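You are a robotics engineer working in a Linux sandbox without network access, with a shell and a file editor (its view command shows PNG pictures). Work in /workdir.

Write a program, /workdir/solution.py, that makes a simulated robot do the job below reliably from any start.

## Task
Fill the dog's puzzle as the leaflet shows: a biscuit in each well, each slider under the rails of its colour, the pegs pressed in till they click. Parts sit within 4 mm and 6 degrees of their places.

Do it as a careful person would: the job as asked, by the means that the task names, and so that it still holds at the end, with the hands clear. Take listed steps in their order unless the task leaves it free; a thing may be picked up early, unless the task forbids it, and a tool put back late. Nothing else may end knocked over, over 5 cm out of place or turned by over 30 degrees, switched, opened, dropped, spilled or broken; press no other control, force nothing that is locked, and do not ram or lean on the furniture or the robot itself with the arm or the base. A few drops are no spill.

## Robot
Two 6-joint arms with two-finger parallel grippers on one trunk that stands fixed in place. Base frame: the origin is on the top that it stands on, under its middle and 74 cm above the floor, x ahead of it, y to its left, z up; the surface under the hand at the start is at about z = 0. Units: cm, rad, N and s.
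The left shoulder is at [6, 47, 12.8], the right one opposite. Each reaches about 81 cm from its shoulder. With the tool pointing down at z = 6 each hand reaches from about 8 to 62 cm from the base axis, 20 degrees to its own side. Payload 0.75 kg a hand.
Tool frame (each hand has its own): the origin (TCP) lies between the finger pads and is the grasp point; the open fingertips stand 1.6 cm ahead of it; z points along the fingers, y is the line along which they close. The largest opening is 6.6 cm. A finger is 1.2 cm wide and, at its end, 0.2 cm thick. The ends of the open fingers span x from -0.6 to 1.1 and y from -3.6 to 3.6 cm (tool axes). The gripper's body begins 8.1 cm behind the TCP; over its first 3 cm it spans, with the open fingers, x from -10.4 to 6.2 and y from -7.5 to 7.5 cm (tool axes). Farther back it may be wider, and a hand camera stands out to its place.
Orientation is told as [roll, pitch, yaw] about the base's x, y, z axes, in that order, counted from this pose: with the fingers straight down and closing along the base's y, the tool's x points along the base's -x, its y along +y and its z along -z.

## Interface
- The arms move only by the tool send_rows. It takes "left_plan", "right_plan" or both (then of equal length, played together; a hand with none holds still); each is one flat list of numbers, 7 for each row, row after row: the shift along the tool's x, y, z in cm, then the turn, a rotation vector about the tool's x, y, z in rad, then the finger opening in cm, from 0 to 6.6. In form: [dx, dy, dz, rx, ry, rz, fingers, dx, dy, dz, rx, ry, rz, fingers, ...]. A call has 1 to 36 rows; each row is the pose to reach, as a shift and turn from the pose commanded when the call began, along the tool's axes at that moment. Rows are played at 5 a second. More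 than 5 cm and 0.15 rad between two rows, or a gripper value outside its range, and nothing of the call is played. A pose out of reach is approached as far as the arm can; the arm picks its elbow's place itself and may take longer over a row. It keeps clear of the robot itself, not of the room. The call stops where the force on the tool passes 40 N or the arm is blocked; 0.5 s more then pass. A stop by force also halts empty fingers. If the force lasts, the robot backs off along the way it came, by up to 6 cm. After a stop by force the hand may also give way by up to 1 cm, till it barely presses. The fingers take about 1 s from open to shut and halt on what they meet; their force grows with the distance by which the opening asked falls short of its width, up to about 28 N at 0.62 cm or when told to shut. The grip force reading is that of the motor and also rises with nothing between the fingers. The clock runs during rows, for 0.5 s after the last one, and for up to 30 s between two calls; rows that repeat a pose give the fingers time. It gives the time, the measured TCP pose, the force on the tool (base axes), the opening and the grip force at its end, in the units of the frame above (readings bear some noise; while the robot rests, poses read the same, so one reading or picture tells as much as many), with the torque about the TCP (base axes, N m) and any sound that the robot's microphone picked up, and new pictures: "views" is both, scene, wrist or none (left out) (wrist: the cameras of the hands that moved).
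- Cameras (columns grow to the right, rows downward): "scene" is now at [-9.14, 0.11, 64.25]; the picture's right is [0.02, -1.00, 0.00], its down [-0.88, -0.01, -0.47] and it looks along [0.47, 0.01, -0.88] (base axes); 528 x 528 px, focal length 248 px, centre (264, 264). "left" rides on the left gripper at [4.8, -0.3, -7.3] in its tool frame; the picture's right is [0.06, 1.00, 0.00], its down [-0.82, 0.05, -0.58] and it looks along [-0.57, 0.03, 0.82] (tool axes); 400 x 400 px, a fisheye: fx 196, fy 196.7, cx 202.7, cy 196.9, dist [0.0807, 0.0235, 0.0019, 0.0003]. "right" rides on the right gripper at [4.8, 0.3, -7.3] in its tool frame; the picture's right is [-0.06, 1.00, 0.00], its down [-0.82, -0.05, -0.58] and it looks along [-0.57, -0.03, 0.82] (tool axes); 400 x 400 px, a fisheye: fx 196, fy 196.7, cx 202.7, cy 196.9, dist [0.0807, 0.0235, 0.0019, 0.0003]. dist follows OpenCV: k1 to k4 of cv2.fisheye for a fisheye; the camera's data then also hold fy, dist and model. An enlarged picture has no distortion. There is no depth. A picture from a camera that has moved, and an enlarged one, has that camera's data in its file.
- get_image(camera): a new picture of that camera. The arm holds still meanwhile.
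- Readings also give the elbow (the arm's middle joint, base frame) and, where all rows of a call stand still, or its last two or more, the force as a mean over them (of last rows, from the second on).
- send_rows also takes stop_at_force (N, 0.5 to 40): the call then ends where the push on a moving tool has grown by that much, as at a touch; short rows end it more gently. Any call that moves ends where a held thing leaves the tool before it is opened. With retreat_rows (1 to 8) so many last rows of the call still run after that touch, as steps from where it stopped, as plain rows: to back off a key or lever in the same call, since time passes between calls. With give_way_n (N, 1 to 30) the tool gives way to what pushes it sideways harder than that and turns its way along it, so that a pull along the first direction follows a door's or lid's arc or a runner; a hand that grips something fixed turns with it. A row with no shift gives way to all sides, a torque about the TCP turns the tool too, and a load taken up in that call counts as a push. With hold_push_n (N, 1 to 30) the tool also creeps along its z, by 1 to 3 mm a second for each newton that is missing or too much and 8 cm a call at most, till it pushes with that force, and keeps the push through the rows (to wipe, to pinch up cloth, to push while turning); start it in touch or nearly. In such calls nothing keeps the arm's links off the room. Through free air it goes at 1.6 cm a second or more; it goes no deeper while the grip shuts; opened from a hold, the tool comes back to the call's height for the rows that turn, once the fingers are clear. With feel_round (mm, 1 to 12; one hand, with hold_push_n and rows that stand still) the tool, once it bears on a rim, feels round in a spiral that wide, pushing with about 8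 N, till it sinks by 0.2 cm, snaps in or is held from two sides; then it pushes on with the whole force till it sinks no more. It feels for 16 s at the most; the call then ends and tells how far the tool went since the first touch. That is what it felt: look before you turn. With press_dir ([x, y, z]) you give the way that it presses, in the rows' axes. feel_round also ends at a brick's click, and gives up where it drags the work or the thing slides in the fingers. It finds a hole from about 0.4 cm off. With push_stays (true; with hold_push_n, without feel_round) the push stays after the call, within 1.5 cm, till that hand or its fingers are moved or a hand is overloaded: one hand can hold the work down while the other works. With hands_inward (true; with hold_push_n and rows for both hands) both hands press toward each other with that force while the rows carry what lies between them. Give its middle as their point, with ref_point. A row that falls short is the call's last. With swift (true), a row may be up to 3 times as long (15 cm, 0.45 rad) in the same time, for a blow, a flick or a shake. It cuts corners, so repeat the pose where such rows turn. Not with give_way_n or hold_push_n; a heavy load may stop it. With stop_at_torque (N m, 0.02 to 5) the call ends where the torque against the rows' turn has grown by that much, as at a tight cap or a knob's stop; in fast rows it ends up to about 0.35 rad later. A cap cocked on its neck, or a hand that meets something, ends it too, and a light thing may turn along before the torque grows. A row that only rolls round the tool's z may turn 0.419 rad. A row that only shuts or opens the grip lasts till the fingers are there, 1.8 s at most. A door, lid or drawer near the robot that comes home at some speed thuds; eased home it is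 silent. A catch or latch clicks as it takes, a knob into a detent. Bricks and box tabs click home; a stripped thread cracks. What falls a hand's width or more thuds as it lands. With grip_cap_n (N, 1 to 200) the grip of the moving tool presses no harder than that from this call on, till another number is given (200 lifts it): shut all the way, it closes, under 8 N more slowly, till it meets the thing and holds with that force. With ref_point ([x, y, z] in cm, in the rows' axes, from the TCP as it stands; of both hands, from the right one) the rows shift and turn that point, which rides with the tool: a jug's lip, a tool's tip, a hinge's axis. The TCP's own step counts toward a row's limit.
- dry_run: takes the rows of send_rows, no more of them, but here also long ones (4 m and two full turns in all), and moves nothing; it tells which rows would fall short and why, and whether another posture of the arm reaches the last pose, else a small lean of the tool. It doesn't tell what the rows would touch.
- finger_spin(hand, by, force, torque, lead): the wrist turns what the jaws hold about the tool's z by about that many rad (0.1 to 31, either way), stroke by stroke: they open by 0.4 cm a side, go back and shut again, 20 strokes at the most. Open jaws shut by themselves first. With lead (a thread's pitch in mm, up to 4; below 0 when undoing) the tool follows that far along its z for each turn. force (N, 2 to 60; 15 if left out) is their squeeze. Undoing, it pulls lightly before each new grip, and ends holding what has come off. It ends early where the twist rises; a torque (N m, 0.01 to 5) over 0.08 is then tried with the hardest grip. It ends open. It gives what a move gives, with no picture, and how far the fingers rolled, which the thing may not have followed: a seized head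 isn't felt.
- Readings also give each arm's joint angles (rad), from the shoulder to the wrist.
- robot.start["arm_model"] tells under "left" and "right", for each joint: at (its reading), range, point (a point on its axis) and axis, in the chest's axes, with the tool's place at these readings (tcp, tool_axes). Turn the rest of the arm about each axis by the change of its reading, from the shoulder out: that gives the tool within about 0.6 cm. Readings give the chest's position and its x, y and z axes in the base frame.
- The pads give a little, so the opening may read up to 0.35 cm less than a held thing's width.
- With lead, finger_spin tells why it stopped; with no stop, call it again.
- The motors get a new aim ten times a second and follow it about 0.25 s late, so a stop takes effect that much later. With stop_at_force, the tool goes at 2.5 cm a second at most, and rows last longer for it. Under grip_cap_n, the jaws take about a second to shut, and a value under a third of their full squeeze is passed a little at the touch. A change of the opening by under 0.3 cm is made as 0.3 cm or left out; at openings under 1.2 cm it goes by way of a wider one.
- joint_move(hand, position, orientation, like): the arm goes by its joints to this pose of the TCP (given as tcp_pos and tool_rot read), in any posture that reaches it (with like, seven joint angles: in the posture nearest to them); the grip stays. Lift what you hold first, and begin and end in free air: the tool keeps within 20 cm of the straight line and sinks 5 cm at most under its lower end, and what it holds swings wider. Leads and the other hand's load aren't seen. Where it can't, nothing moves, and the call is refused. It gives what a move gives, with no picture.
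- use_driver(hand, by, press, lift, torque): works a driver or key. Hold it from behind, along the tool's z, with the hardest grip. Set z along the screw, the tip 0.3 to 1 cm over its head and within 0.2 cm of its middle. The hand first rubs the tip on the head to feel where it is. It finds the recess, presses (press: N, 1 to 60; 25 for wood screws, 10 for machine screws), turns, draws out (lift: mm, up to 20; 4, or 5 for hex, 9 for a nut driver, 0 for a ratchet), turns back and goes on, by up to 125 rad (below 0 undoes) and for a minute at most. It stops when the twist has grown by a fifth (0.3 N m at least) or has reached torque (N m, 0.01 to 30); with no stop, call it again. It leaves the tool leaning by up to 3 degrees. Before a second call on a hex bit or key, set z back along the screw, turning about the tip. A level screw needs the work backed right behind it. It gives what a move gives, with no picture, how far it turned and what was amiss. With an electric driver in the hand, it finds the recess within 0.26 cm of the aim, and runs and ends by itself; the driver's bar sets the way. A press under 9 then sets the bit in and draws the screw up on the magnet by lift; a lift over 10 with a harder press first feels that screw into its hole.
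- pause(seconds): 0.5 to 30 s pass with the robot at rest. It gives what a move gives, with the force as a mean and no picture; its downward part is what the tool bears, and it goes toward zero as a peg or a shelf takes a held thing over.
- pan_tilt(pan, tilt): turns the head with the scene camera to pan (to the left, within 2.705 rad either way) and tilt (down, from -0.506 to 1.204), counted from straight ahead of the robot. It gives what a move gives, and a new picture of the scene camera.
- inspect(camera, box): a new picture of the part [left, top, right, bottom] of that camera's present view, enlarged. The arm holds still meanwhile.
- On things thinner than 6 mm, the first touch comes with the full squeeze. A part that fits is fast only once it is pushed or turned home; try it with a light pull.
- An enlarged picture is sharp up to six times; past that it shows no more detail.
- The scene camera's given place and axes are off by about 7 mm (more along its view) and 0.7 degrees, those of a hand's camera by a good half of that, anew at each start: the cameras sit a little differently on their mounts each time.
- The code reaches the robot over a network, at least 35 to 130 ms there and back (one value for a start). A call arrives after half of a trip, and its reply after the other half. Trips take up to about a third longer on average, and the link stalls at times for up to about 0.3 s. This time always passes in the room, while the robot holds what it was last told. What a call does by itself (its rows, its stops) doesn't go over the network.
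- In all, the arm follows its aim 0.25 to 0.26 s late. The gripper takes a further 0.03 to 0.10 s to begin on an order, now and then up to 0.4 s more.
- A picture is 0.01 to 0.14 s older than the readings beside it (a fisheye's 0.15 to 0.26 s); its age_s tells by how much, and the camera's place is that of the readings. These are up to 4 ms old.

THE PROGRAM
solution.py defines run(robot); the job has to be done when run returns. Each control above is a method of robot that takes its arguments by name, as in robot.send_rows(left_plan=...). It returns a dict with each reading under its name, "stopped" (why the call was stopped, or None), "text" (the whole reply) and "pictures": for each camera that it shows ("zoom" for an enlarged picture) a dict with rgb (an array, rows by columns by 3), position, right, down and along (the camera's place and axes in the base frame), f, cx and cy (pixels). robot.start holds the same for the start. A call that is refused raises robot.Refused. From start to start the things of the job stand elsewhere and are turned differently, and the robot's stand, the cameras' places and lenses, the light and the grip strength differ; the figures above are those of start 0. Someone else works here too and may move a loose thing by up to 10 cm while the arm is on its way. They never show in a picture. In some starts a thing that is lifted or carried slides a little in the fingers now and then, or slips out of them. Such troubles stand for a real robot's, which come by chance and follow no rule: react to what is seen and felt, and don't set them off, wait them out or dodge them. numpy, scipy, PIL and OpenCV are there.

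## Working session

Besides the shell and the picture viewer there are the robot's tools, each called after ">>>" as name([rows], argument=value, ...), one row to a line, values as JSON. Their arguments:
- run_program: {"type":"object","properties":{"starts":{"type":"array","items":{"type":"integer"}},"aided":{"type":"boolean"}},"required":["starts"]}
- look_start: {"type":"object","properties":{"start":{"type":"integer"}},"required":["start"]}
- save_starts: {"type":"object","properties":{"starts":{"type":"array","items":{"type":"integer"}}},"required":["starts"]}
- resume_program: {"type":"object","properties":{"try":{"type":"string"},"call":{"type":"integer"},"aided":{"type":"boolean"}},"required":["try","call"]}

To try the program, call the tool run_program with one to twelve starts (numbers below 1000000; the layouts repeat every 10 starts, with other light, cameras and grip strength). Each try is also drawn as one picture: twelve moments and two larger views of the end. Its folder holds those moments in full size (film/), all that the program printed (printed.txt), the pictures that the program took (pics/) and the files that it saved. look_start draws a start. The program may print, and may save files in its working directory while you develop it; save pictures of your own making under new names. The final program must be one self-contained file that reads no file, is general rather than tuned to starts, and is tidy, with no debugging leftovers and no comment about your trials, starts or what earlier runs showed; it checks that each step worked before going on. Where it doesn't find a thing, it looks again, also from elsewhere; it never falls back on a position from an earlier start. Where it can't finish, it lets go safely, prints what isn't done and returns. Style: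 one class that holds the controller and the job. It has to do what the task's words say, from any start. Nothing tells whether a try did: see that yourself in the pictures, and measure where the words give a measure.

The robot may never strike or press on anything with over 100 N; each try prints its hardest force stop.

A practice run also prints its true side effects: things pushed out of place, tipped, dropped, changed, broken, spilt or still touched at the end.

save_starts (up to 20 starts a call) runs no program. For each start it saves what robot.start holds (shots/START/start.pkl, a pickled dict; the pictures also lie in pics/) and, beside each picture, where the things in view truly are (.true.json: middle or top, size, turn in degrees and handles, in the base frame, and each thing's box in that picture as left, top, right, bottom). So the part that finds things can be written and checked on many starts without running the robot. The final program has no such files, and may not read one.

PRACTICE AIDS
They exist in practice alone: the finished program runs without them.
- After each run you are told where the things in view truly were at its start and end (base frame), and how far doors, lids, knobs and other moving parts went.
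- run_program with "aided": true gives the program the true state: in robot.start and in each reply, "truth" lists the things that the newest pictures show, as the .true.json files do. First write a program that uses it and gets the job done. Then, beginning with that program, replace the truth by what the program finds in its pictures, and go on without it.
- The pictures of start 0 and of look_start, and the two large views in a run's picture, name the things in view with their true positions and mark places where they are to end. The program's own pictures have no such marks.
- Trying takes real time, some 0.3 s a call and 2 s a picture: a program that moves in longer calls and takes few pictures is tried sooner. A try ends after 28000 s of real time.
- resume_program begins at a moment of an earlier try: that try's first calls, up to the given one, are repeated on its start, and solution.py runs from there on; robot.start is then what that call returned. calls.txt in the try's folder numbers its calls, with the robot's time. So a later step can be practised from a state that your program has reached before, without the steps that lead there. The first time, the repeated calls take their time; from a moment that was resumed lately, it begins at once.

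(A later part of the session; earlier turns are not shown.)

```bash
        return thing([body for body in self.board.shape if body.paint != BLACK], self.board.pose)

    def seat(self, bay, y, z, sign=1):
        """The pose of a part in a bay, this far from the middle and at this height, for the hand of this sign."""
        return self.board.pose @ flat(bay.x, bay.end * y, z, -sign * np.pi / 2)

    def misfit(self, part, bay):
        """How far a part lies from its place in a bay: along the channel, across it, upward, and in yaw."""
        pose = inv(self.seat(bay, *PLACES[part.kind])) @ part.pose
        return np.r_[pose[:3, 3], 0.0 if part.kind == "peg" else wrap(yaw_of(pose), np.pi)]

    def is_home(self, part, bay):
        misfit = self.misfit(part, bay)
        deep = misfit[2] < (0.3 if part.kind == "peg" and not part.clicked else 0.5)
        return norm(misfit[:2]) < 0.33 and deep and abs(misfit[3]) < 0.08 and part.pose[2, 2] > 0.98

    def open_bays(self, kind):
        return [bay for bay in self.bays if not any(part.bay is bay and part.kind == kind for part in self.parts)]

    def bay_for(self, part):
        """The open bay in which a part lies already, else the first one that takes it."""
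        bays = [bay for bay in self.open_bays(part.kind) if part.kind != "slider" or part.paint == bay.paint]
        return next((bay for bay in bays if norm(self.misfit(part, bay)[:2]) < 1.5), bays[0])

    # ------------------------------------------------------------ searching pictures

    def overview(self, ahead):
        """A band across the table, this far ahead, pieced together from three enlarged scene pictures."""
        rows, columns = self.scene["rgb"].shape[:2]
        side = columns // 3
        middle = project(self.scene, apply(inv(self.scene_camera), (ahead, 0, 0)))[1]
        top = int(np.clip(middle - side / 2, 0, rows - side))
        tiles = [self.robot.inspect(camera="scene", box=[k * side, top, (k + 1) * side, top + side])["pictures"]["zoom"]
                 for k in range(3)]
        picture = dict(tiles[0], rgb=np.hstack([tile["rgb"] for tile in tiles]))
        return develop(picture, table_gains(picture))

    def find_board(self, picture):
        """Finds the puzzle and its rails' colours, if it can; its known size also corrects the camera's pose."""
        camera, maps = self.scene_camera, picture["maps"]
        slack = [(2, 2, 0, 0, 0, 0.1)]
        if self.board:
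            seated = [thing(part.shape, inv(camera) @ part.pose) for part in self.parts if part.bay]
            found = fit(picture, camera, [0] * 6, [self.board], slack, seated, (4, 2.5))
            if found.share[0] > 0.4:
                self.board.pose = found.poses[0]
                return True
        like = maps[[WOOD, *COLOURS]].sum(0)
        wood = peaks(like, 181, 0.2)
        if not len(wood):
            return False
        pose = best_match(picture, camera, like, wood[0], board_shape([]), yaws(turn(z=-np.pi / 2), np.pi, 60), 0)[1]
        paints = []
        for bay in self.bays:
            rails = [[(bay.x + x, bay.end * y, RAIL_TOP) for x in (-2.5, 2.5) for y in np.linspace(1.5, 5.5, 9)]]
            pixels = project(picture, apply(inv(camera) @ pose, rails))
            paints.append(max(COLOURS, key=lambda paint: sample(maps[paint], pixels).sum()))
        board = thing(board_shape(paints), pose)
        found = fit(picture, camera, [0] * 6 if self.board else [0.7, 0.7, 1, 0.012, 0.012, 0.012], [board], slack)
        if len(set(paints)) < 4 or found.share[0] < 0.35:
            return False
        self.scene_camera, self.board = found.camera, thing(board.shape, found.poses[0])
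        for bay, paint in zip(self.bays, paints):
            bay.paint = paint
        return True

    def likeness(self, picture, camera, paint):
        """The map of a paint, with the rails and the seated parts that bear it greyed out."""
        like = picture["maps"][paint].copy()
        for item in [self.board, *(part for part in self.parts if part.bay)]:
            for body in (body for body in item.shape if body.paint == paint):
                pixels = project(picture, apply(inv(camera) @ item.pose, body.corners))
                cv2.fillConvexPoly(like, cv2.convexHull(np.int32(pixels * 16)), 0.3, shift=4)
        return like

    def on_table(self, picture, camera, place):
        """Whether a place lies within reach on the table, and not on the leaflet or the floor behind it."""
        if self.level_at(place) > 0:
            return True
        side = int(12 * picture["f"] / camera[2, 3])
        pixel = tuple(map(float, project(picture, apply(inv(camera), place))))
        shares = [cv2.getRectSubPix(layer, (side, side), pixel).mean() for layer in picture["maps"]]
        bare = shares[TABLE] + shares[BAKE] + shares[TRAY] + shares[WOOD]
        return -6 < place[0] < 52 and abs(place[1]) < 52 and bare > 0.35 and shares[WHITE] < 0.35

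    def find_parts(self, picture, camera, paint):
        """Adds the likeliest parts of one paint in a picture, as many as aren't known yet."""
        kind, shape, like = KINDS[paint], SHAPES[paint], self.likeness(picture, camera, paint)
        missing = (1 if kind == "slider" else len(self.bays)) - sum(part.paint == paint for part in self.parts)
        width = int((2.7 if kind == "slider" else 1.65) * picture["f"] / camera[2, 3]) | 1
        matches = []
        for pixel in peaks(like, width, 0.2)[:120 if missing else 0]:
            if (camera[:3, :3] @ rays_of(picture, pixel))[2] > -0.45:
                continue
            place = ground_point(picture, camera, pixel, 2.0)
            if self.on_table(picture, camera, place):
                score, pose = best_match(picture, camera, like, pixel, shape, sum(ATTITUDES[kind], []), self.level_at(place))
                matches.append((score * 0.75 ** sum(norm((place - miss)[:2]) < 2.5 for miss in self.misses), pose))
        for score, pose in sorted(matches, key=lambda match: -match[0]):
            part = thing(shape, pose, kind=kind, paint=paint, bay=None, clicked=False, score=score)
            alike = [other for other in self.parts if other.paint == paint]
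            if missing and score > 0.3 and all(norm((centre_of(part) - centre_of(other))[:2]) > 1.9 for other in alike):
                part.pose = fit(picture, camera, [0] * 6, [part], [(0.4, 0.4, 0, 0, 0, 0.15)], reaches=(4, 2.5)).poses[0]
                self.parts.append(part)
                missing -= 1

    def shows(self, picture, camera, part):
        """Whether a part's paint shows where its top should be."""
        top = apply(part.pose, (0, 0, 2 * middle_of(part.shape)[2]))
        pixel = tuple(map(float, project(picture, apply(inv(camera), top))))
        return cv2.getRectSubPix(picture["maps"][part.paint], (21, 21), pixel).mean() > 0.15

    def survey(self, kind):
        """Parks the arms, finds the puzzle and the loose parts anew, and checks the seated parts of this kind."""
        for arm in self.arms:
            self.park(arm)
        for ahead in (23, 33, 13):
            picture = self.overview(ahead)
            if self.find_board(picture):
                break
        else:
            raise RuntimeError("the puzzle isn't to be seen")
        camera = self.scene_camera
        self.trays = [np.float32([ground_point(picture, camera, pixel, TRAY_TOP)[:2] for pixel in patch[:, 0]])
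                      for patch in patches(picture["maps"][TRAY], 12000)]
        seated = [part for part in self.parts if part.bay]
        for part in seated:
            part.pose = self.seat(part.bay, *PLACES[part.kind])
        self.parts = [part for part in seated if part.kind != kind or self.shows(picture, camera, part)]
        for paint in KINDS:
            self.find_parts(picture, camera, paint)
        self.sockets = self.sockets or [thing(SOCKET, part.pose) for part in self.parts if part.kind == "peg"]

    def search(self, kind):
        """Looks for a missing part with the hands' cameras, from several places over the table."""
        self.misses = []
        for arm in self.arms:
            self.ready(arm)
            for x, y in ((12, 12), (14, 30), (32, 32), (34, 8)):
                self.travel(arm, self.over(arm, np.array([x, y * arm.sign]), 17))
                self.look(arm)
                for paint in (paint for paint in KINDS if KINDS[paint] == kind):
                    self.find_parts(self.view.picture, self.view.camera, paint)
                if self.loose(kind):
                    return
        raise LookupError(f"no loose {kind} is to be seen")

    def loose(self, kind):
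        return [part for part in self.parts if part.kind == kind and not part.bay]

    # ------------------------------------------------------------ measuring with the hands' cameras

    def photo(self, arm):
        return self.robot.get_image(camera=arm.side)["pictures"][arm.side]

    def find_mount(self, arm):
        """Measures where the camera sits on the hand, from the outline of the open fingers."""
        self.grip(arm, 6.6)
        for x, y in ((30, 40), (8, 22), (36, 14)):
            self.travel(arm, self.over(arm, np.array([x, y * arm.sign]), 20))
            picture = self.photo(arm)
            arm.gains = table_gains(picture)
            tool = inv(camera_pose(picture)) @ arm.read
            found = fit(develop(picture, arm.gains), np.eye(4), [0] * 6, [thing(finger_shape(6.6), tool)],
                        [[0.4] * 3 + [0.007] * 3], [thing(palm_shape(6.6), tool)], (20, 12, 6, 3, 3))
            if found.share[0] > 0.6:
                return inv(found.poses[0])
        raise RuntimeError(f"the {arm.side} camera doesn't show the fingers")

    def ready(self, arm):
        """Parks the other arm; learns this one's camera and flaws from two views of the puzzle, if they are unknown."""
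        for other in self.arms:
            if other is not arm:
                self.park(other)
        if not arm.calibrated:
            arm.mount = self.find_mount(arm)
            arm.flaws, arm.doubt, arm.rest = np.zeros(16), np.eye(16), np.zeros(6)
            for y, z, tilt in ((14, 16, 0.1), (6, 10, 0.3)):
                place = apply(self.board.pose, (0, y * arm.sign, z))
                self.travel(arm, hand_pose(place, self.heading(arm), tilt))
                if self.look(arm) < 0.4:
                    raise RuntimeError(f"the {arm.side} camera doesn't show the puzzle")
            arm.calibrated = True

    def look(self, arm, target=None):
        """Measures the tool's true pose from the things in view, then the poses of its load and of the target.

        Returns the share of the puzzle's outline that was found.
        """
        picture = develop(self.photo(arm), arm.gains)
        to_tool, camera = inv(arm.mount), self.tool(arm) @ arm.mount
        parts = [part for part in self.parts if part is not arm.load and part is not target
                 and norm(part.pose[:3, 3] - camera[:3, 3]) < 26]
        riders = [thing(finger_shape(arm.width - 0.1) + palm_shape(arm.width - 0.1), to_tool)]
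        if arm.load:
            self.view = SimpleNamespace(picture=picture, camera=arm.mount, blinds=riders + self.blinds(camera, parts))
            self.measure(arm.load, [arm.load.pose], (0.4, 0.05, 0.4, 0.04, 0.2, 0.08))
            riders.append(thing(arm.load.shape, to_tool @ arm.load.pose))
        terms = error_terms(arm.chain, arm.angles)
        slack = np.sqrt(np.diag(terms @ arm.doubt @ terms.T)) + ([0.2] * 3 + [0.008] * 3)
        if slack[3:].max() > 0.03:
            camera = aim(picture, camera, [self.board, *parts], riders, 0.15)
        screens = riders + ([thing(target.shape, inv(camera) @ target.pose)] if target else [])
        slacks = [(0.05, 0.05, 0.02, 0, 0, 0.005)] + [(0.15, 0.15, 0.05, 0, 0, 0.02)] * len(parts)
        found = fit(picture, camera, slack, [self.board, *parts], slacks, screens, (12, 6, 3, 2.5))
        self.last_look = picture, found, [self.board, *parts], riders
        if found.share @ found.expected > 0.4 * found.expected.sum() > 10:
            self.learn_error(arm, found.camera @ to_tool)
            for item, pose, share in zip([self.board, *parts], found.poses, found.share):
                item.pose = pose if share > 0.4 else item.pose
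        camera = self.tool(arm) @ arm.mount
        self.view = SimpleNamespace(picture=picture, camera=camera, blinds=riders + self.blinds(camera, parts))
        if target:
            self.measure(target, [target.pose], (0.6, 0.6, 0.3, 0.04, 0.04, 0.15))
        return found.share[0]

    def blinds(self, camera, parts):
        """What may hide a part, posed in the camera's axes."""
        return [thing(item.shape, inv(camera) @ item.pose) for item in (self.bare_board(), *parts)]

    def measure(self, part, guesses, slack):
        """Fits a part to the last view from each of the guesses, and keeps the best fit if it is any good."""
        view = self.view
        fits = [fit(view.picture, view.camera, [0] * 6, [thing(part.shape, guess)], [slack], view.blinds, (12, 6, 3, 2.5))
                for guess in guesses]
        best = max(fits, key=lambda found: found.expected[0] * (found.share[0] - 0.35))
        part.share = best.share[0]
        if part.share > 0.35:
            part.pose = best.poses[0]

    def locate(self, arm, part):
        """Measures from above how a loose part lies; if not as thought, every way that it can rest is tried."""
        arm.opening, place = 6.6, centre_of(part)
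        self.travel(arm, self.over(arm, place, 10))
        self.look(arm, part)
        if part.share < 0.75:
            picture, camera = self.view.picture, self.view.camera
            like = self.likeness(picture, camera, part.paint)
            pixel = project(picture, apply(inv(camera), place))
            spots = sorted(peaks(like, 31, 0.2), key=lambda spot: norm(spot - pixel))[:1]
            guesses = [best_match(picture, camera, like, spot, part.shape, attitudes, level)[1]
                       for spot in [pixel.round().astype(int), *spots] if norm(spot - pixel) < 45
                       for attitudes in ATTITUDES[part.kind] for level in (0.4, 2.0, 3.2)]
            self.measure(part, [part.pose, *guesses], (0.6, 0.6, 0.6, 0.2, 0.2, 0.2))
        if part.share < 0.5:
            self.misses.append(place)
            raise RuntimeError(f"the {part.kind} isn't where it was seen")

    # ------------------------------------------------------------ handling parts

    def heading(self, arm):
        """The yaw in which this hand works along the puzzle's channels."""
        return yaw_of(self.board.pose) - arm.sign * np.pi / 2

    def plan_grasp(self, arm, part, tilt):
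        """The grip that takes a part as it lies and keeps clear of its neighbours; hold is the tool in its frame."""
        grip = SimpleNamespace(**GRIPS[part.kind])
        easy, tilts = self.outward(arm, part.pose[:3, 3]), (tilt, tilt + 0.2, tilt + 0.4)
        headings = azimuth(part.pose[:3, 0]) + np.array([0, np.pi])
        if is_toppled(part) and part.kind != "biscuit":
            headings, tilts = [azimuth(part.pose[:3, 2])], (-0.35, -0.25, -0.45)
            if part.kind == "slider":
                grip.height, grip.width = 0.3, 5.96 if abs(part.pose[2, 0]) < abs(part.pose[2, 1]) else 4.58
        elif part.kind == "peg":
            headings = easy + np.array([0, 0.8, -0.8, 1.57])
        point = apply(part.pose, (0, 0, grip.height))
        if self.on_board(point):
            point[2] = max(point[2], WELL_FLOOR + 0.85)
        options = []
        for yaw, lean, roll, play in product(headings, tilts, (0, 0.17, -0.17, 0.35, -0.35), grip.plays):
            bother = 0.3 * abs(wrap(yaw - easy)) + 2 * abs(lean - tilts[0]) + 2 * abs(roll) + 0.2 * (play < grip.plays[0])
            options.append((bother, hand_pose(point, yaw, lean) @ turn(x=roll) @ shift(*-np.array(grip.pad)), play))
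        least = np.inf
        for bother, tool, play in sorted(options, key=lambda option: option[0]):
            opening = min(grip.width + play, 6.6)
            if bother < least and self.angles_for(arm, shift(z=2) @ tool, arm.angles) is not None:
                room = self.room_for(thing(finger_shape(opening) + [HAND_BODY], tool), part)
                cost = bother + 8 * max(0.0, 0.25 - room)
                if cost < least:
                    least, grip.hold, grip.opening = cost, inv(part.pose) @ tool, opening
        if least == np.inf:
            raise RuntimeError(f"the {arm.side} arm can't take the {part.kind} as it lies")
        return grip

    def pick(self, arm, part, tilt):
        """Shuts the fingers on a part, with the hand leaning by about this tilt."""
        grip = self.plan_grasp(arm, part, tilt)
        arm.opening = grip.opening
        self.travel(arm, shift(z=2) @ part.pose @ grip.hold)
        self.look(arm, part)
        if part.share < 0.35:
            raise RuntimeError(f"the {part.kind} isn't where it was")
        grasp = part.pose @ grip.hold
        self.settle(arm, shift(z=1.7) @ grasp, 0.18)
        self.move(arm, grasp, stride=0.8)
        self.settle(arm, grasp, 0.15)
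        self.grip(arm, 0.0, grip.force)
        if not -0.5 < arm.width - grip.width < 0.3:
            raise RuntimeError(f"the fingers didn't get the {part.kind}")
        pose = inv(self.tool(arm)) @ part.pose
        spin = azimuth(pose[1, :2]) - np.pi / 2
        pose = pose @ turn(z=spin if part.kind == "peg" else np.pi * round(spin / np.pi))
        across = pose[:3, np.abs(pose[1, :3]).argmax()]
        point = apply(pose, (0, 0, grip.height))
        squared = shift(point[0], 0, point[2]) @ turn(*np.cross(across * np.sign(across[1]), (0, 1, 0))) @ shift(*-point)
        arm.load, part.pose, part.width = part, squared @ pose, grip.width

    def lift(self, arm):
        self.move(arm, shift(z=1.6) @ self.tool(arm), stride=0.5, touching=True)

    def load_pose(self, arm):
        return self.tool(arm) @ arm.load.pose

    def holding(self, arm, bay, y, z):
        """The tool's pose that has its load in a bay, this far from the middle and at this height."""
        return self.seat(bay, y, z, arm.sign) @ inv(arm.load.pose)

    def let_go(self, arm):
        """Opens the fingers a little and draws them back."""
        part = arm.load
        part.pose, arm.load = self.load_pose(arm), None
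        self.grip(arm, min(part.width + GRIPS[part.kind]["plays"][1], 6.6))
        self.move(arm, self.tool(arm) @ shift(z=-4.5), stride=0.8)

    def put_down(self, arm):
        """Sets the load on a free spot of the table, upright or so nearly that it falls upright."""
        part = arm.load
        tool = self.raised(arm, self.tool(arm))
        self.travel(arm, self.over(arm, tool[:3, 3], tool[2, 3] + 3))
        self.look(arm)
        up = part.pose[:3, 2]
        lean = np.clip(np.arctan2(-up[0], -up[2]), -0.4, 1.2 if part.kind == "peg" else 0.85)
        attitude = hand_pose((0, 0, 0), -0.3 * arm.sign, lean)
        if abs(up[1]) > 0.7:
            attitude = turn(y=-0.75) @ hand_pose((0, 0, 0), -arm.sign * np.pi / 2)
        attitude = shift(z=-foot_of(part.shape, attitude @ part.pose)) @ attitude
        goals = [shift(x, y * arm.sign) @ attitude for x in (8, 4, 0) for y in (22, 17, 27) if not self.level_at((x + 5, y * arm.sign))]
        goal = max(goals, key=lambda goal: min(3.0, self.room_for(thing(part.shape, goal @ part.pose), part),
                                               self.room_for(thing([HAND_BODY], goal), part)))
        self.travel(arm, self.over(arm, goal[:3, 3], 15), shift(z=2) @ goal)
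        self.look(arm)
        self.settle(arm, shift(z=1) @ goal, 0.5)
        self.move(arm, shift(z=-0.2) @ goal, stride=0.4, touching=True)
        self.let_go(arm)

    def line_up(self, arm, bay, y, z):
        """Carries the load to this height over its place, and corrects till the camera shows it there."""
        self.travel(arm, self.raised(arm, self.holding(arm, bay, y, z)))
        for _ in range(5):
            if self.look(arm) < 0.35 or arm.load.share < 0.35:
                raise RuntimeError(f"the {arm.load.kind} or the puzzle isn't where it should be")
            goal = self.holding(arm, bay, y, z)
            miss = gap(goal @ arm.load.pose, self.load_pose(arm))
            near = norm(miss[:2]) < 0.25 and abs(miss[2]) < 0.4 and norm(miss[3:]) < 0.06
            if not near:
                self.move(arm, goal, stride=0.8)
            self.settle(arm, goal, 0.08 if near else 0.15)
            if near:
                return

    def insert(self, arm, bay, y, rim):
        """Lowers the load into the opening in a rim of this height, feeling round if it bears on that rim."""
        for _ in range(3):
            self.line_up(arm, bay, y, rim + 0.6)
            goal = self.holding(arm, bay, y, rim - 0.76)
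            self.move(arm, goal, stride=0.3, touching=True)
            if self.load_pose(arm)[2, 3] > rim - 0.3:
                circle = [nudged(goal, np.array([0.2 * np.cos(a), 0.2 * np.sin(a), 0, 0, 0, 0.03 * np.sin(2 * a)]))
                          for a in np.linspace(0, 2 * np.pi, 9)]
                self.move(arm, *circle, goal, stride=0.3, touching=True)
            if self.load_pose(arm)[2, 3] < rim - 0.3:
                return
            self.lift(arm)
        raise RuntimeError(f"the {arm.load.kind} doesn't go in")

    # ------------------------------------------------------------ the job

    def place_biscuit(self, arm, bay):
        self.lift(arm)
        self.line_up(arm, bay, WELL_Y, RAIL_TOP + 0.3)
        self.move(arm, self.holding(arm, bay, WELL_Y, WELL_FLOOR + 0.55), stride=0.6)

    def place_slider(self, arm, bay):
        """Sets the slider into the channel, unless it is under the rails already, and slides it to the stop."""
        def distance():
            return bay.end * (inv(self.board.pose) @ self.load_pose(arm))[1, 3]

        offset = (inv(self.seat(bay, WELL_Y, CHANNEL_FLOOR)) @ self.load_pose(arm))[:3, 3]
        if not (distance() < 9.3 and abs(offset[1]) < 0.4 and offset[2] < 0.45):
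            self.lift(arm)
            self.insert(arm, bay, ENTRY_Y, RIDGE_TOP)
        level = self.load_pose(arm)[2, 3] - 0.15
        for y in (8.6, 6.6, 4.6, WELL_Y - 0.3):
            if y < distance():
                self.move(arm, self.holding(arm, bay, y, level), stride=0.5, touching=True)
            if distance() > max(y, WELL_Y) + 0.55:
                self.move(arm, self.holding(arm, bay, ENTRY_Y, level), stride=0.5, touching=True)
                raise RuntimeError("the slider jams at the rails")

    def place_peg(self, arm, bay):
        """Sets the peg into its hole, unless it stands there already, and presses ever harder till it clicks."""
        offset = (inv(self.seat(bay, HOLE_Y, CHANNEL_FLOOR)) @ self.load_pose(arm))[:3, 3]
        if not (norm(offset[:2]) < 0.5 and offset[2] < -0.4):
            self.lift(arm)
            self.insert(arm, bay, HOLE_Y, CHANNEL_FLOOR)
        for force in (8, 14, 19, 24, 28, 32):
            self.press(arm, force)
            arm.load.clicked = any(sound in self.reply.get("heard", "") for sound in ("snap", "click"))
            if arm.load.clicked:
                break
        self.press(arm, 0)

    def advance(self, kind):
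        """Brings the nearest loose part of this kind to its place, with the arm on its side."""
        if not self.loose(kind):
            self.search(kind)
        part = min(self.loose(kind), key=lambda part: norm(centre_of(part) - self.board.pose[:3, 3]))
        arm = self.arms[0 if apply(inv(self.board.pose), centre_of(part))[1] > 0 else 1]
        self.ready(arm)
        self.locate(arm, part)
        if is_toppled(part):
            self.pick(arm, part, 0.0)
            self.lift(arm)
            self.put_down(arm)
            self.locate(arm, part)
            if is_toppled(part):
                raise RuntimeError(f"the {kind} fell over again")
        bay = self.bay_for(part)
        if not self.is_home(part, bay):
            farthest = self.seat(bay, {"biscuit": WELL_Y, "slider": ENTRY_Y, "peg": HOLE_Y}[kind], 0)[:3, 3]
            self.pick(arm, part, self.tilt_for(arm, farthest, self.heading(arm)))
            {"biscuit": self.place_biscuit, "slider": self.place_slider, "peg": self.place_peg}[kind](arm, bay)
            self.let_go(arm)
            if kind == "biscuit":
                part.pose = self.seat(bay, *PLACES[kind])
            self.look(arm, part)
            if part.share < 0.4 or not self.is_home(part, bay):
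                raise RuntimeError(f"the {kind} doesn't sit right")
        part.bay = bay

    def free_hands(self):
        """Lets go of any load: where it is if it rests there, else on a free spot of the table."""
        for arm in self.arms:
            try:
                if arm.load and self.lowest(arm, self.tool(arm)) > RIDGE_TOP:
                    self.put_down(arm)
                elif arm.load:
                    self.let_go(arm)
                elif arm.opening == 0:
                    self.grip(arm, min(arm.width + 0.5, 6.6))
            except (RuntimeError, self.robot.Refused) as trouble:
                print("While letting go:", trouble)

    def run(self):
        steps, searches = list(PLACES), 0
        for _ in range(ROUNDS):
            try:
                self.survey(steps[0])
                if not self.open_bays(steps[0]):
                    steps.pop(0)
                if not steps:
                    print("The puzzle is filled.")
                    return
                while self.open_bays(steps[0]):
                    self.advance(steps[0])
            except (RuntimeError, LookupError, ValueError, self.robot.Refused) as trouble:
                print("Trying again:", trouble)
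                self.free_hands()
                searches += isinstance(trouble, LookupError)
                if searches == 2:
                    break
        for kind in steps:
            print(f"Not done: {len(self.open_bays(kind))} of the {kind}s.")
        try:
            for arm in self.arms:
                self.park(arm)
        except (RuntimeError, self.robot.Refused) as trouble:
            print("The arms aren't parked:", trouble)


def run(robot):
    PuzzleFiller(robot).run()
E
sed -i 's/^from types import SimpleNamespace/from itertools import product\nfrom types import SimpleNamespace/' dev/p1_geom.py
cat > dev/devrun.py <<'E'


import pickle, traceback, time, os, sys
np.set_printoptions(precision=2, suppress=True, linewidth=220)
LOG = open('log.txt', 'w', buffering=1)
def say(*a): print(*a, file=LOG)
_print = print
def print(*a):
    _print(*a); say('PRINT', *a)
    e = sys.exc_info()[1]
    if e is not None and type(e) is not RuntimeError: say(traceback.format_exc())
class Spy:
    def __init__(s, robot): s.r = robot; s.start = robot.start; s.Refused = robot.Refused; s.n = 0; s.truth = robot.start.get('truth'); s.t = 0; s.calls = []; s.pics = 0
    def __getattr__(s, name):
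        def call(**k):
            r = getattr(s.r, name)(**k); s.n += 1; s.t = r.get('t', s.t); s.pics += len(r.get('pictures') or {})
            if r.get('pictures') and r.get('truth'): s.truth = r['truth']
            extra = {a: b for a, b in r.items() if not a.startswith(('left', 'right', 'chest', 'head')) and a not in ('t', 'text', 'pictures', 'truth', 'taken') and b}
            if extra: say(f'  #{s.n} t={s.t} {name}', extra)
            s.calls.append((name, k, {a: b for a, b in r.items() if a not in ('pictures', 'truth')}))
            return r
        return call
class Dev(PuzzleFiller):
    k = 0
    def F(s, arm): return np.array(s.reply.get(arm.side + "_mean force", s.reply[arm.side + "_wrist_force"]))
    def rel(s, pose):
        p = inv(s.board.pose) @ pose
        return f'{p[:3,3]} yaw {np.degrees(wrap(yaw_of(p)-np.pi/2,np.pi)):.1f} lean {np.degrees(p[:2,2]).round(1)}' + ('' if p[2, 2] > .7 else f' TOPPLED {p[:3,2]}')
    def true_rel(s, part, pose):
        T = s.robot.truth or []
        bd = [t for t in T if 'dog' in t['name']]
        if bd: s.tb = flat(*bd[0]['centre'][:2], 0, wrap(np.radians(bd[0]['yaw'] + 90), np.pi))
        c = [t for t in T if part.kind in t['name'] and 'board' not in t['name']]
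        if not c or not hasattr(s, 'tb'): return ''
        want = apply(inv(s.board.pose), apply(pose, middle_of(part.shape)))
        t = min(c, key=lambda t: norm(apply(inv(s.tb), t['centre']) - want)); p = apply(inv(s.tb), t['centre'])
        return f" | est-true {want-p} z {t['foot_top_z']} tyaw {np.degrees(wrap(np.radians(t['yaw'])-yaw_of(s.tb)-np.pi/2,np.pi)):.0f} tilt {t['tilt']}"
    def photo(s, arm):
        s.raw = super().photo(arm); return s.raw
    def state(s, **more): return pickle.dumps(dict({k: v for k, v in vars(s).items() if k in 'arms board parts bays scene_camera trays sockets misses'.split()}, **more))
    def draw(s, items, camera, riders, name):
        picture = s.view.picture
        rim = outline(picture, camera, items, riding(camera, riders[:1]))
        im = cv2.resize((255 * (picture['colours'].clip(0, 255) / 255.) ** .7).astype('uint8'), None, fx=1.5, fy=1.5, interpolation=cv2.INTER_CUBIC)
        if len(rim.pixel):
            e, pl = find_edges(picture, rim, 2.5)
            for (u, v), ok in zip(rim.pixel, pl > .25): cv2.circle(im, (int(((u + .5) * 1.5 - .5) * 16), int(((v + .5) * 1.5 - .5) * 16)), 10, (0, 255, 0) if ok else (255, 0, 255), -1, cv2.LINE_AA, 4)
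        cv2.imwrite(name, im[..., ::-1])
    def look(s, arm, target=None, **kw):
        before = s.tool(arm); state = s.state(arm=arm, target=target)
        out = super().look(arm, target, **kw); s.k += 1
        picture, found, near, riders = s.last_look; g = gap(s.tool(arm), before)
        msg = f'look {s.k} #{s.robot.n} {arm.side} corr {g[:3]} {np.degrees(g[3:]).round(1)} all {found.share@found.expected/max(1,found.expected.sum()):.2f}/{found.expected.sum():.0f} brd {out:.2f}'
        items = [s.bare_board()] + near[1:] if target and target.kind == 'biscuit' else list(near)
        if arm.load:
            w = s.tool(arm) @ arm.load.pose; p = arm.load.pose; items.append(thing(arm.load.shape, w))
            msg += f' | load {arm.load.share:.2f} w={arm.width} hand {p[:3,3]} {np.degrees(np.arctan2(-p[0,2],-p[2,2])):.1f} at {s.rel(w)}' + s.true_rel(arm.load, w)
        if target: msg += f' | {target.kind} {target.share:.2f} at {s.rel(target.pose)}' + s.true_rel(target, target.pose); items.append(target)
        say(msg); s.draw(items, s.view.camera, riders, f'look{s.k:03d}.jpg')
        with open(f'look{s.k:03d}.pkl', 'wb') as f: pickle.dump(dict(raw=s.raw, state=state, truth=s.robot.truth), f)
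        return out
    def measure(s, part, guesses, *a):
        super().measure(part, guesses, *a)
        if len(guesses) > 3:
            say(f'  identify {part.kind} {part.share:.2f} at {s.rel(part.pose)}' + s.true_rel(part, part.pose)); s.draw([part], s.view.camera, s.view.blinds, f'look{s.k:03d}b.jpg')
    def overview(s, *a):
        p = super().overview(*a); s.k += 1; cv2.imwrite(f'view{s.k:03d}.jpg', p['rgb'][..., ::-1])
        with open(f'view{s.k:03d}.pkl', 'wb') as f: pickle.dump(dict(raw={a: b for a, b in p.items() if a not in ('maps', 'colours')}, state=s.state(), truth=s.robot.truth), f)
        return p
    def survey(s, *a):
        super().survey(*a); say(f'survey {s.k} #{s.robot.n} board', s.board.pose[:2, 3], round(np.degrees(yaw_of(s.board.pose)), 1), 'seated', sum(bool(p.bay) for p in s.parts), ' | '.join(f"{p.kind[0]}{p.paint if p.paint<4 else ''} {p.score:.2f} {apply(inv(s.board.pose),p.pose[:3,3]).round(1)}{'' if p.pose[2,2]>.9 else ' lying'}" for p in s.parts if not p.bay))
    def settle(s, arm, goal, tolerance):
        n = s.robot.n; m = super().settle(arm, goal, tolerance)
        if s.robot.n > n: say(f'  settle {s.robot.n-n} left {m[:3]} {np.degrees(m[3:]).round(1)}')
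        return m
    def move(s, arm, *goals, **kw):
        super().move(arm, *goals, **kw); m = gap(s.tool(arm), goals[-1])
        say(f'  move #{s.robot.n} {arm.side[0]} {"T" if kw.get("touching") else ""} to {apply(inv(s.board.pose), goals[-1][:3,3]) if s.board else ""} off {m[:3]} {np.degrees(m[3:]).round(1)} F {s.F(arm).round(0)} lag {(s.lag(arm)*1000).round(0)}' + (f' load {apply(inv(s.board.pose), s.load_pose(arm)[:3,3])} w {arm.width}' if arm.load else ''))
    def grip(s, arm, *a):
        super().grip(arm, *a); say(f'  grip {np.round(a,2)} -> {arm.width} {s.reply[arm.side+"_gripper_force"]}')
    def press(s, arm, force, *a):
        out = super().press(arm, force, *a); say(f'  press {force} -> {s.rel(s.tool(arm) @ (arm.load.pose if arm.load else np.eye(4)))} F {s.F(arm).round(1)} w {arm.width}'); return out
    def plan_grasp(s, arm, part, tilt):
        g = super().plan_grasp(arm, part, tilt); t = part.pose @ g.hold
        say(f'== pick {part.kind} t={s.robot.t} #{s.robot.n} tilt {tilt:.2f} z-axis {t[:3,2]} y-axis {t[:3,1]} open {g.opening:.2f} room {s.room_for(thing(finger_shape(g.opening) + [HAND_BODY], t), part):.2f}'); return g
    def put_down(s, arm): say('== put down'); super().put_down(arm)
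def run(robot):
    spy = Spy(robot); t0 = time.time()
    try: Dev(spy).run()
    except Exception: say(traceback.format_exc()); _print(traceback.format_exc()[-300:])
    say('end', spy.n, 'calls', spy.pics, 'pictures', spy.t, 's; real', round(time.time() - t0), 'cpu', round(time.process_time()))
    pickle.dump(spy.calls, open('calls.pkl', 'wb'))
E
dev/build.sh devrun
cat > /tmp/a4.py <<'E'
exec(open('dev/load.py').read())
start=pickle.load(open('shots/0/start.pkl','rb'))
s=PuzzleFiller(NS(start=start,Refused=KeyError)); s.park=lambda arm:None
for k in (1,24,79):
    d=pickle.load(open(f'runs/010_start0/view{k:03d}.pkl','rb')); s.overview=lambda a: develop(d['raw'],table_gains(d['raw']))
    t=time.time(); s.survey('peg'); print(k,round(time.time()-t,1),s.board.pose[:2,3],len(s.trays),' | '.join(f"{p.kind[0]}{p.paint} {p.score:.2f} {apply(inv(s.board.pose),p.pose[:3,3]).round(1)}{'' if p.pose[2,2]>.9 else ' lying'}" for p in s.parts))
    if k==1:
        for p in s.parts:
            arm=s.arms[p.kind!='slider']; t=time.time(); g=s.plan_grasp(arm,p,0.1); T=p.pose@g.hold; print(p.kind,T[:3,2],T[:3,1],g.opening,round(s.room_for(thing(finger_shape(g.opening) + [HAND_BODY], T), p),2),round(time.time()-t,2))
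    pic=s.overview(0)
    for kind,paints in (('biscuit',[BAKE]*4),('slider',[b.paint for b in s.bays]),('peg',[WHITE]*4)):
        out=[]
        for b,paint in zip(s.bays,paints):
            top=apply(s.seat(b,*PLACES[kind]),(0,0,2*middle_of(SHAPES[paint])[2])); px=tuple(map(float,project(pic,apply(inv(s.scene_camera),top))))
            out.append(cv2.getRectSubPix(pic['maps'][paint],(21,21),px).mean())
        print('   ',kind,np.array(out))
E
python /tmp/a4.py
```

```text
1385 solution.py
1 1.6 [20.58 -0.93] 2 b6 0.55 [ -2.8 -18.1   1.9] lying | b6 0.55 [ -3.9 -24.1   1.9] lying | b6 0.53 [ -5.6 -33.7   1.9] lying | b6 0.53 [ -4.5 -27.7   1.9] lying | s0 0.90 [ 2.1 22.7  0.9] | s1 0.84 [ 3.  32.2  0.9] | s2 0.84 [10.9 21.7  0.9] | s3 0.87 [11.9 31.2  0.9] | p7 0.78 [  3.  -31.3   0.9] | p7 0.77 [  4.4 -23.5   0.9] | p7 0.71 [  9.4 -32.5   0.9] | p7 0.65 [ 10.8 -24.6   0.9]
biscuit [ 0.1 -0.  -1. ] [ 0.02  1.   -0.  ] 2.16 2.06 0.02
biscuit [ 0.1  -0.02 -1.  ] [0.17 0.99 0.  ] 2.16 1.7 0.02
biscuit [ 0.1  -0.01 -1.  ] [0.14 0.99 0.  ] 2.16 2.06 0.02
biscuit [ 0.1  0.  -1. ] [-0.02  1.    0.  ] 2.16 1.67 0.02
slider [ 0.  -0.1 -1. ] [1.   0.04 0.  ] 4.2 3.25 0.02
slider [ 0.  -0.1 -1. ] [1.   0.01 0.  ] 4.2 3.28 0.02
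slider [-0.  -0.1 -1. ] [ 1.   -0.02  0.  ] 4.2 3.25 0.02
slider [-0.  -0.1 -1. ] [ 1. -0.  0.] 4.2 3.28 0.02
peg [ 0.08  0.06 -1.  ] [-0.59  0.81  0.  ] 4.6 2.31 0.02
peg [ 0.07  0.07 -1.  ] [-0.73  0.68  0.  ] 4.6 1.92 0.02
peg [ 0.09  0.05 -1.  ] [-0.47  0.88  0.  ] 4.6 2.31 0.02
peg [ 0.08  0.06 -1.  ] [-0.63  0.78  0.  ] 4.6 2.31 0.02
    biscuit [0.02 0.01 0.02 0.  ]
    slider [0.32 0.08 0.21 0.13]
    peg [0. 0. 0. 0.]
24 0.9 [20.58 -0.93] 2 s0 0.90 [ 1.9 22.7  0.9] | s1 0.83 [ 3.  32.2  0.9] | s2 0.84 [10.8 21.7  0.9] | s3 0.86 [12.  31.2  0.9] | p7 0.78 [  3.  -31.3   0.9] | p7 0.77 [  4.4 -23.5   0.9] | p7 0.70 [  9.4 -32.5   0.9] | p7 0.66 [ 10.8 -24.6   0.9]
    biscuit [0.17 0.21 0.21 0.19]
    slider [0.33 0.08 0.23 0.13]
    peg [0. 0. 0. 0.]
79 0.9 [20.58 -0.98] 2 s0 0.57 [3.5 3.6 2.4] | s1 0.53 [ 3.6 -3.6  2.4] | s2 0.59 [-4.5  3.6  2.4] | s3 0.58 [-2.9 -3.6  2.4] | p7 0.77 [-4.8  7.6  2.4] | p7 0.73 [3.  7.6 2.4] | p7 0.72 [-4.7 -7.4  2.4] | p7 0.64 [ 3.  -7.3  2.4]
    biscuit [0.   0.   0.01 0.  ]
    slider [0.96 0.97 0.92 0.96]
    peg [0.85 0.93 0.83 0.92]
```

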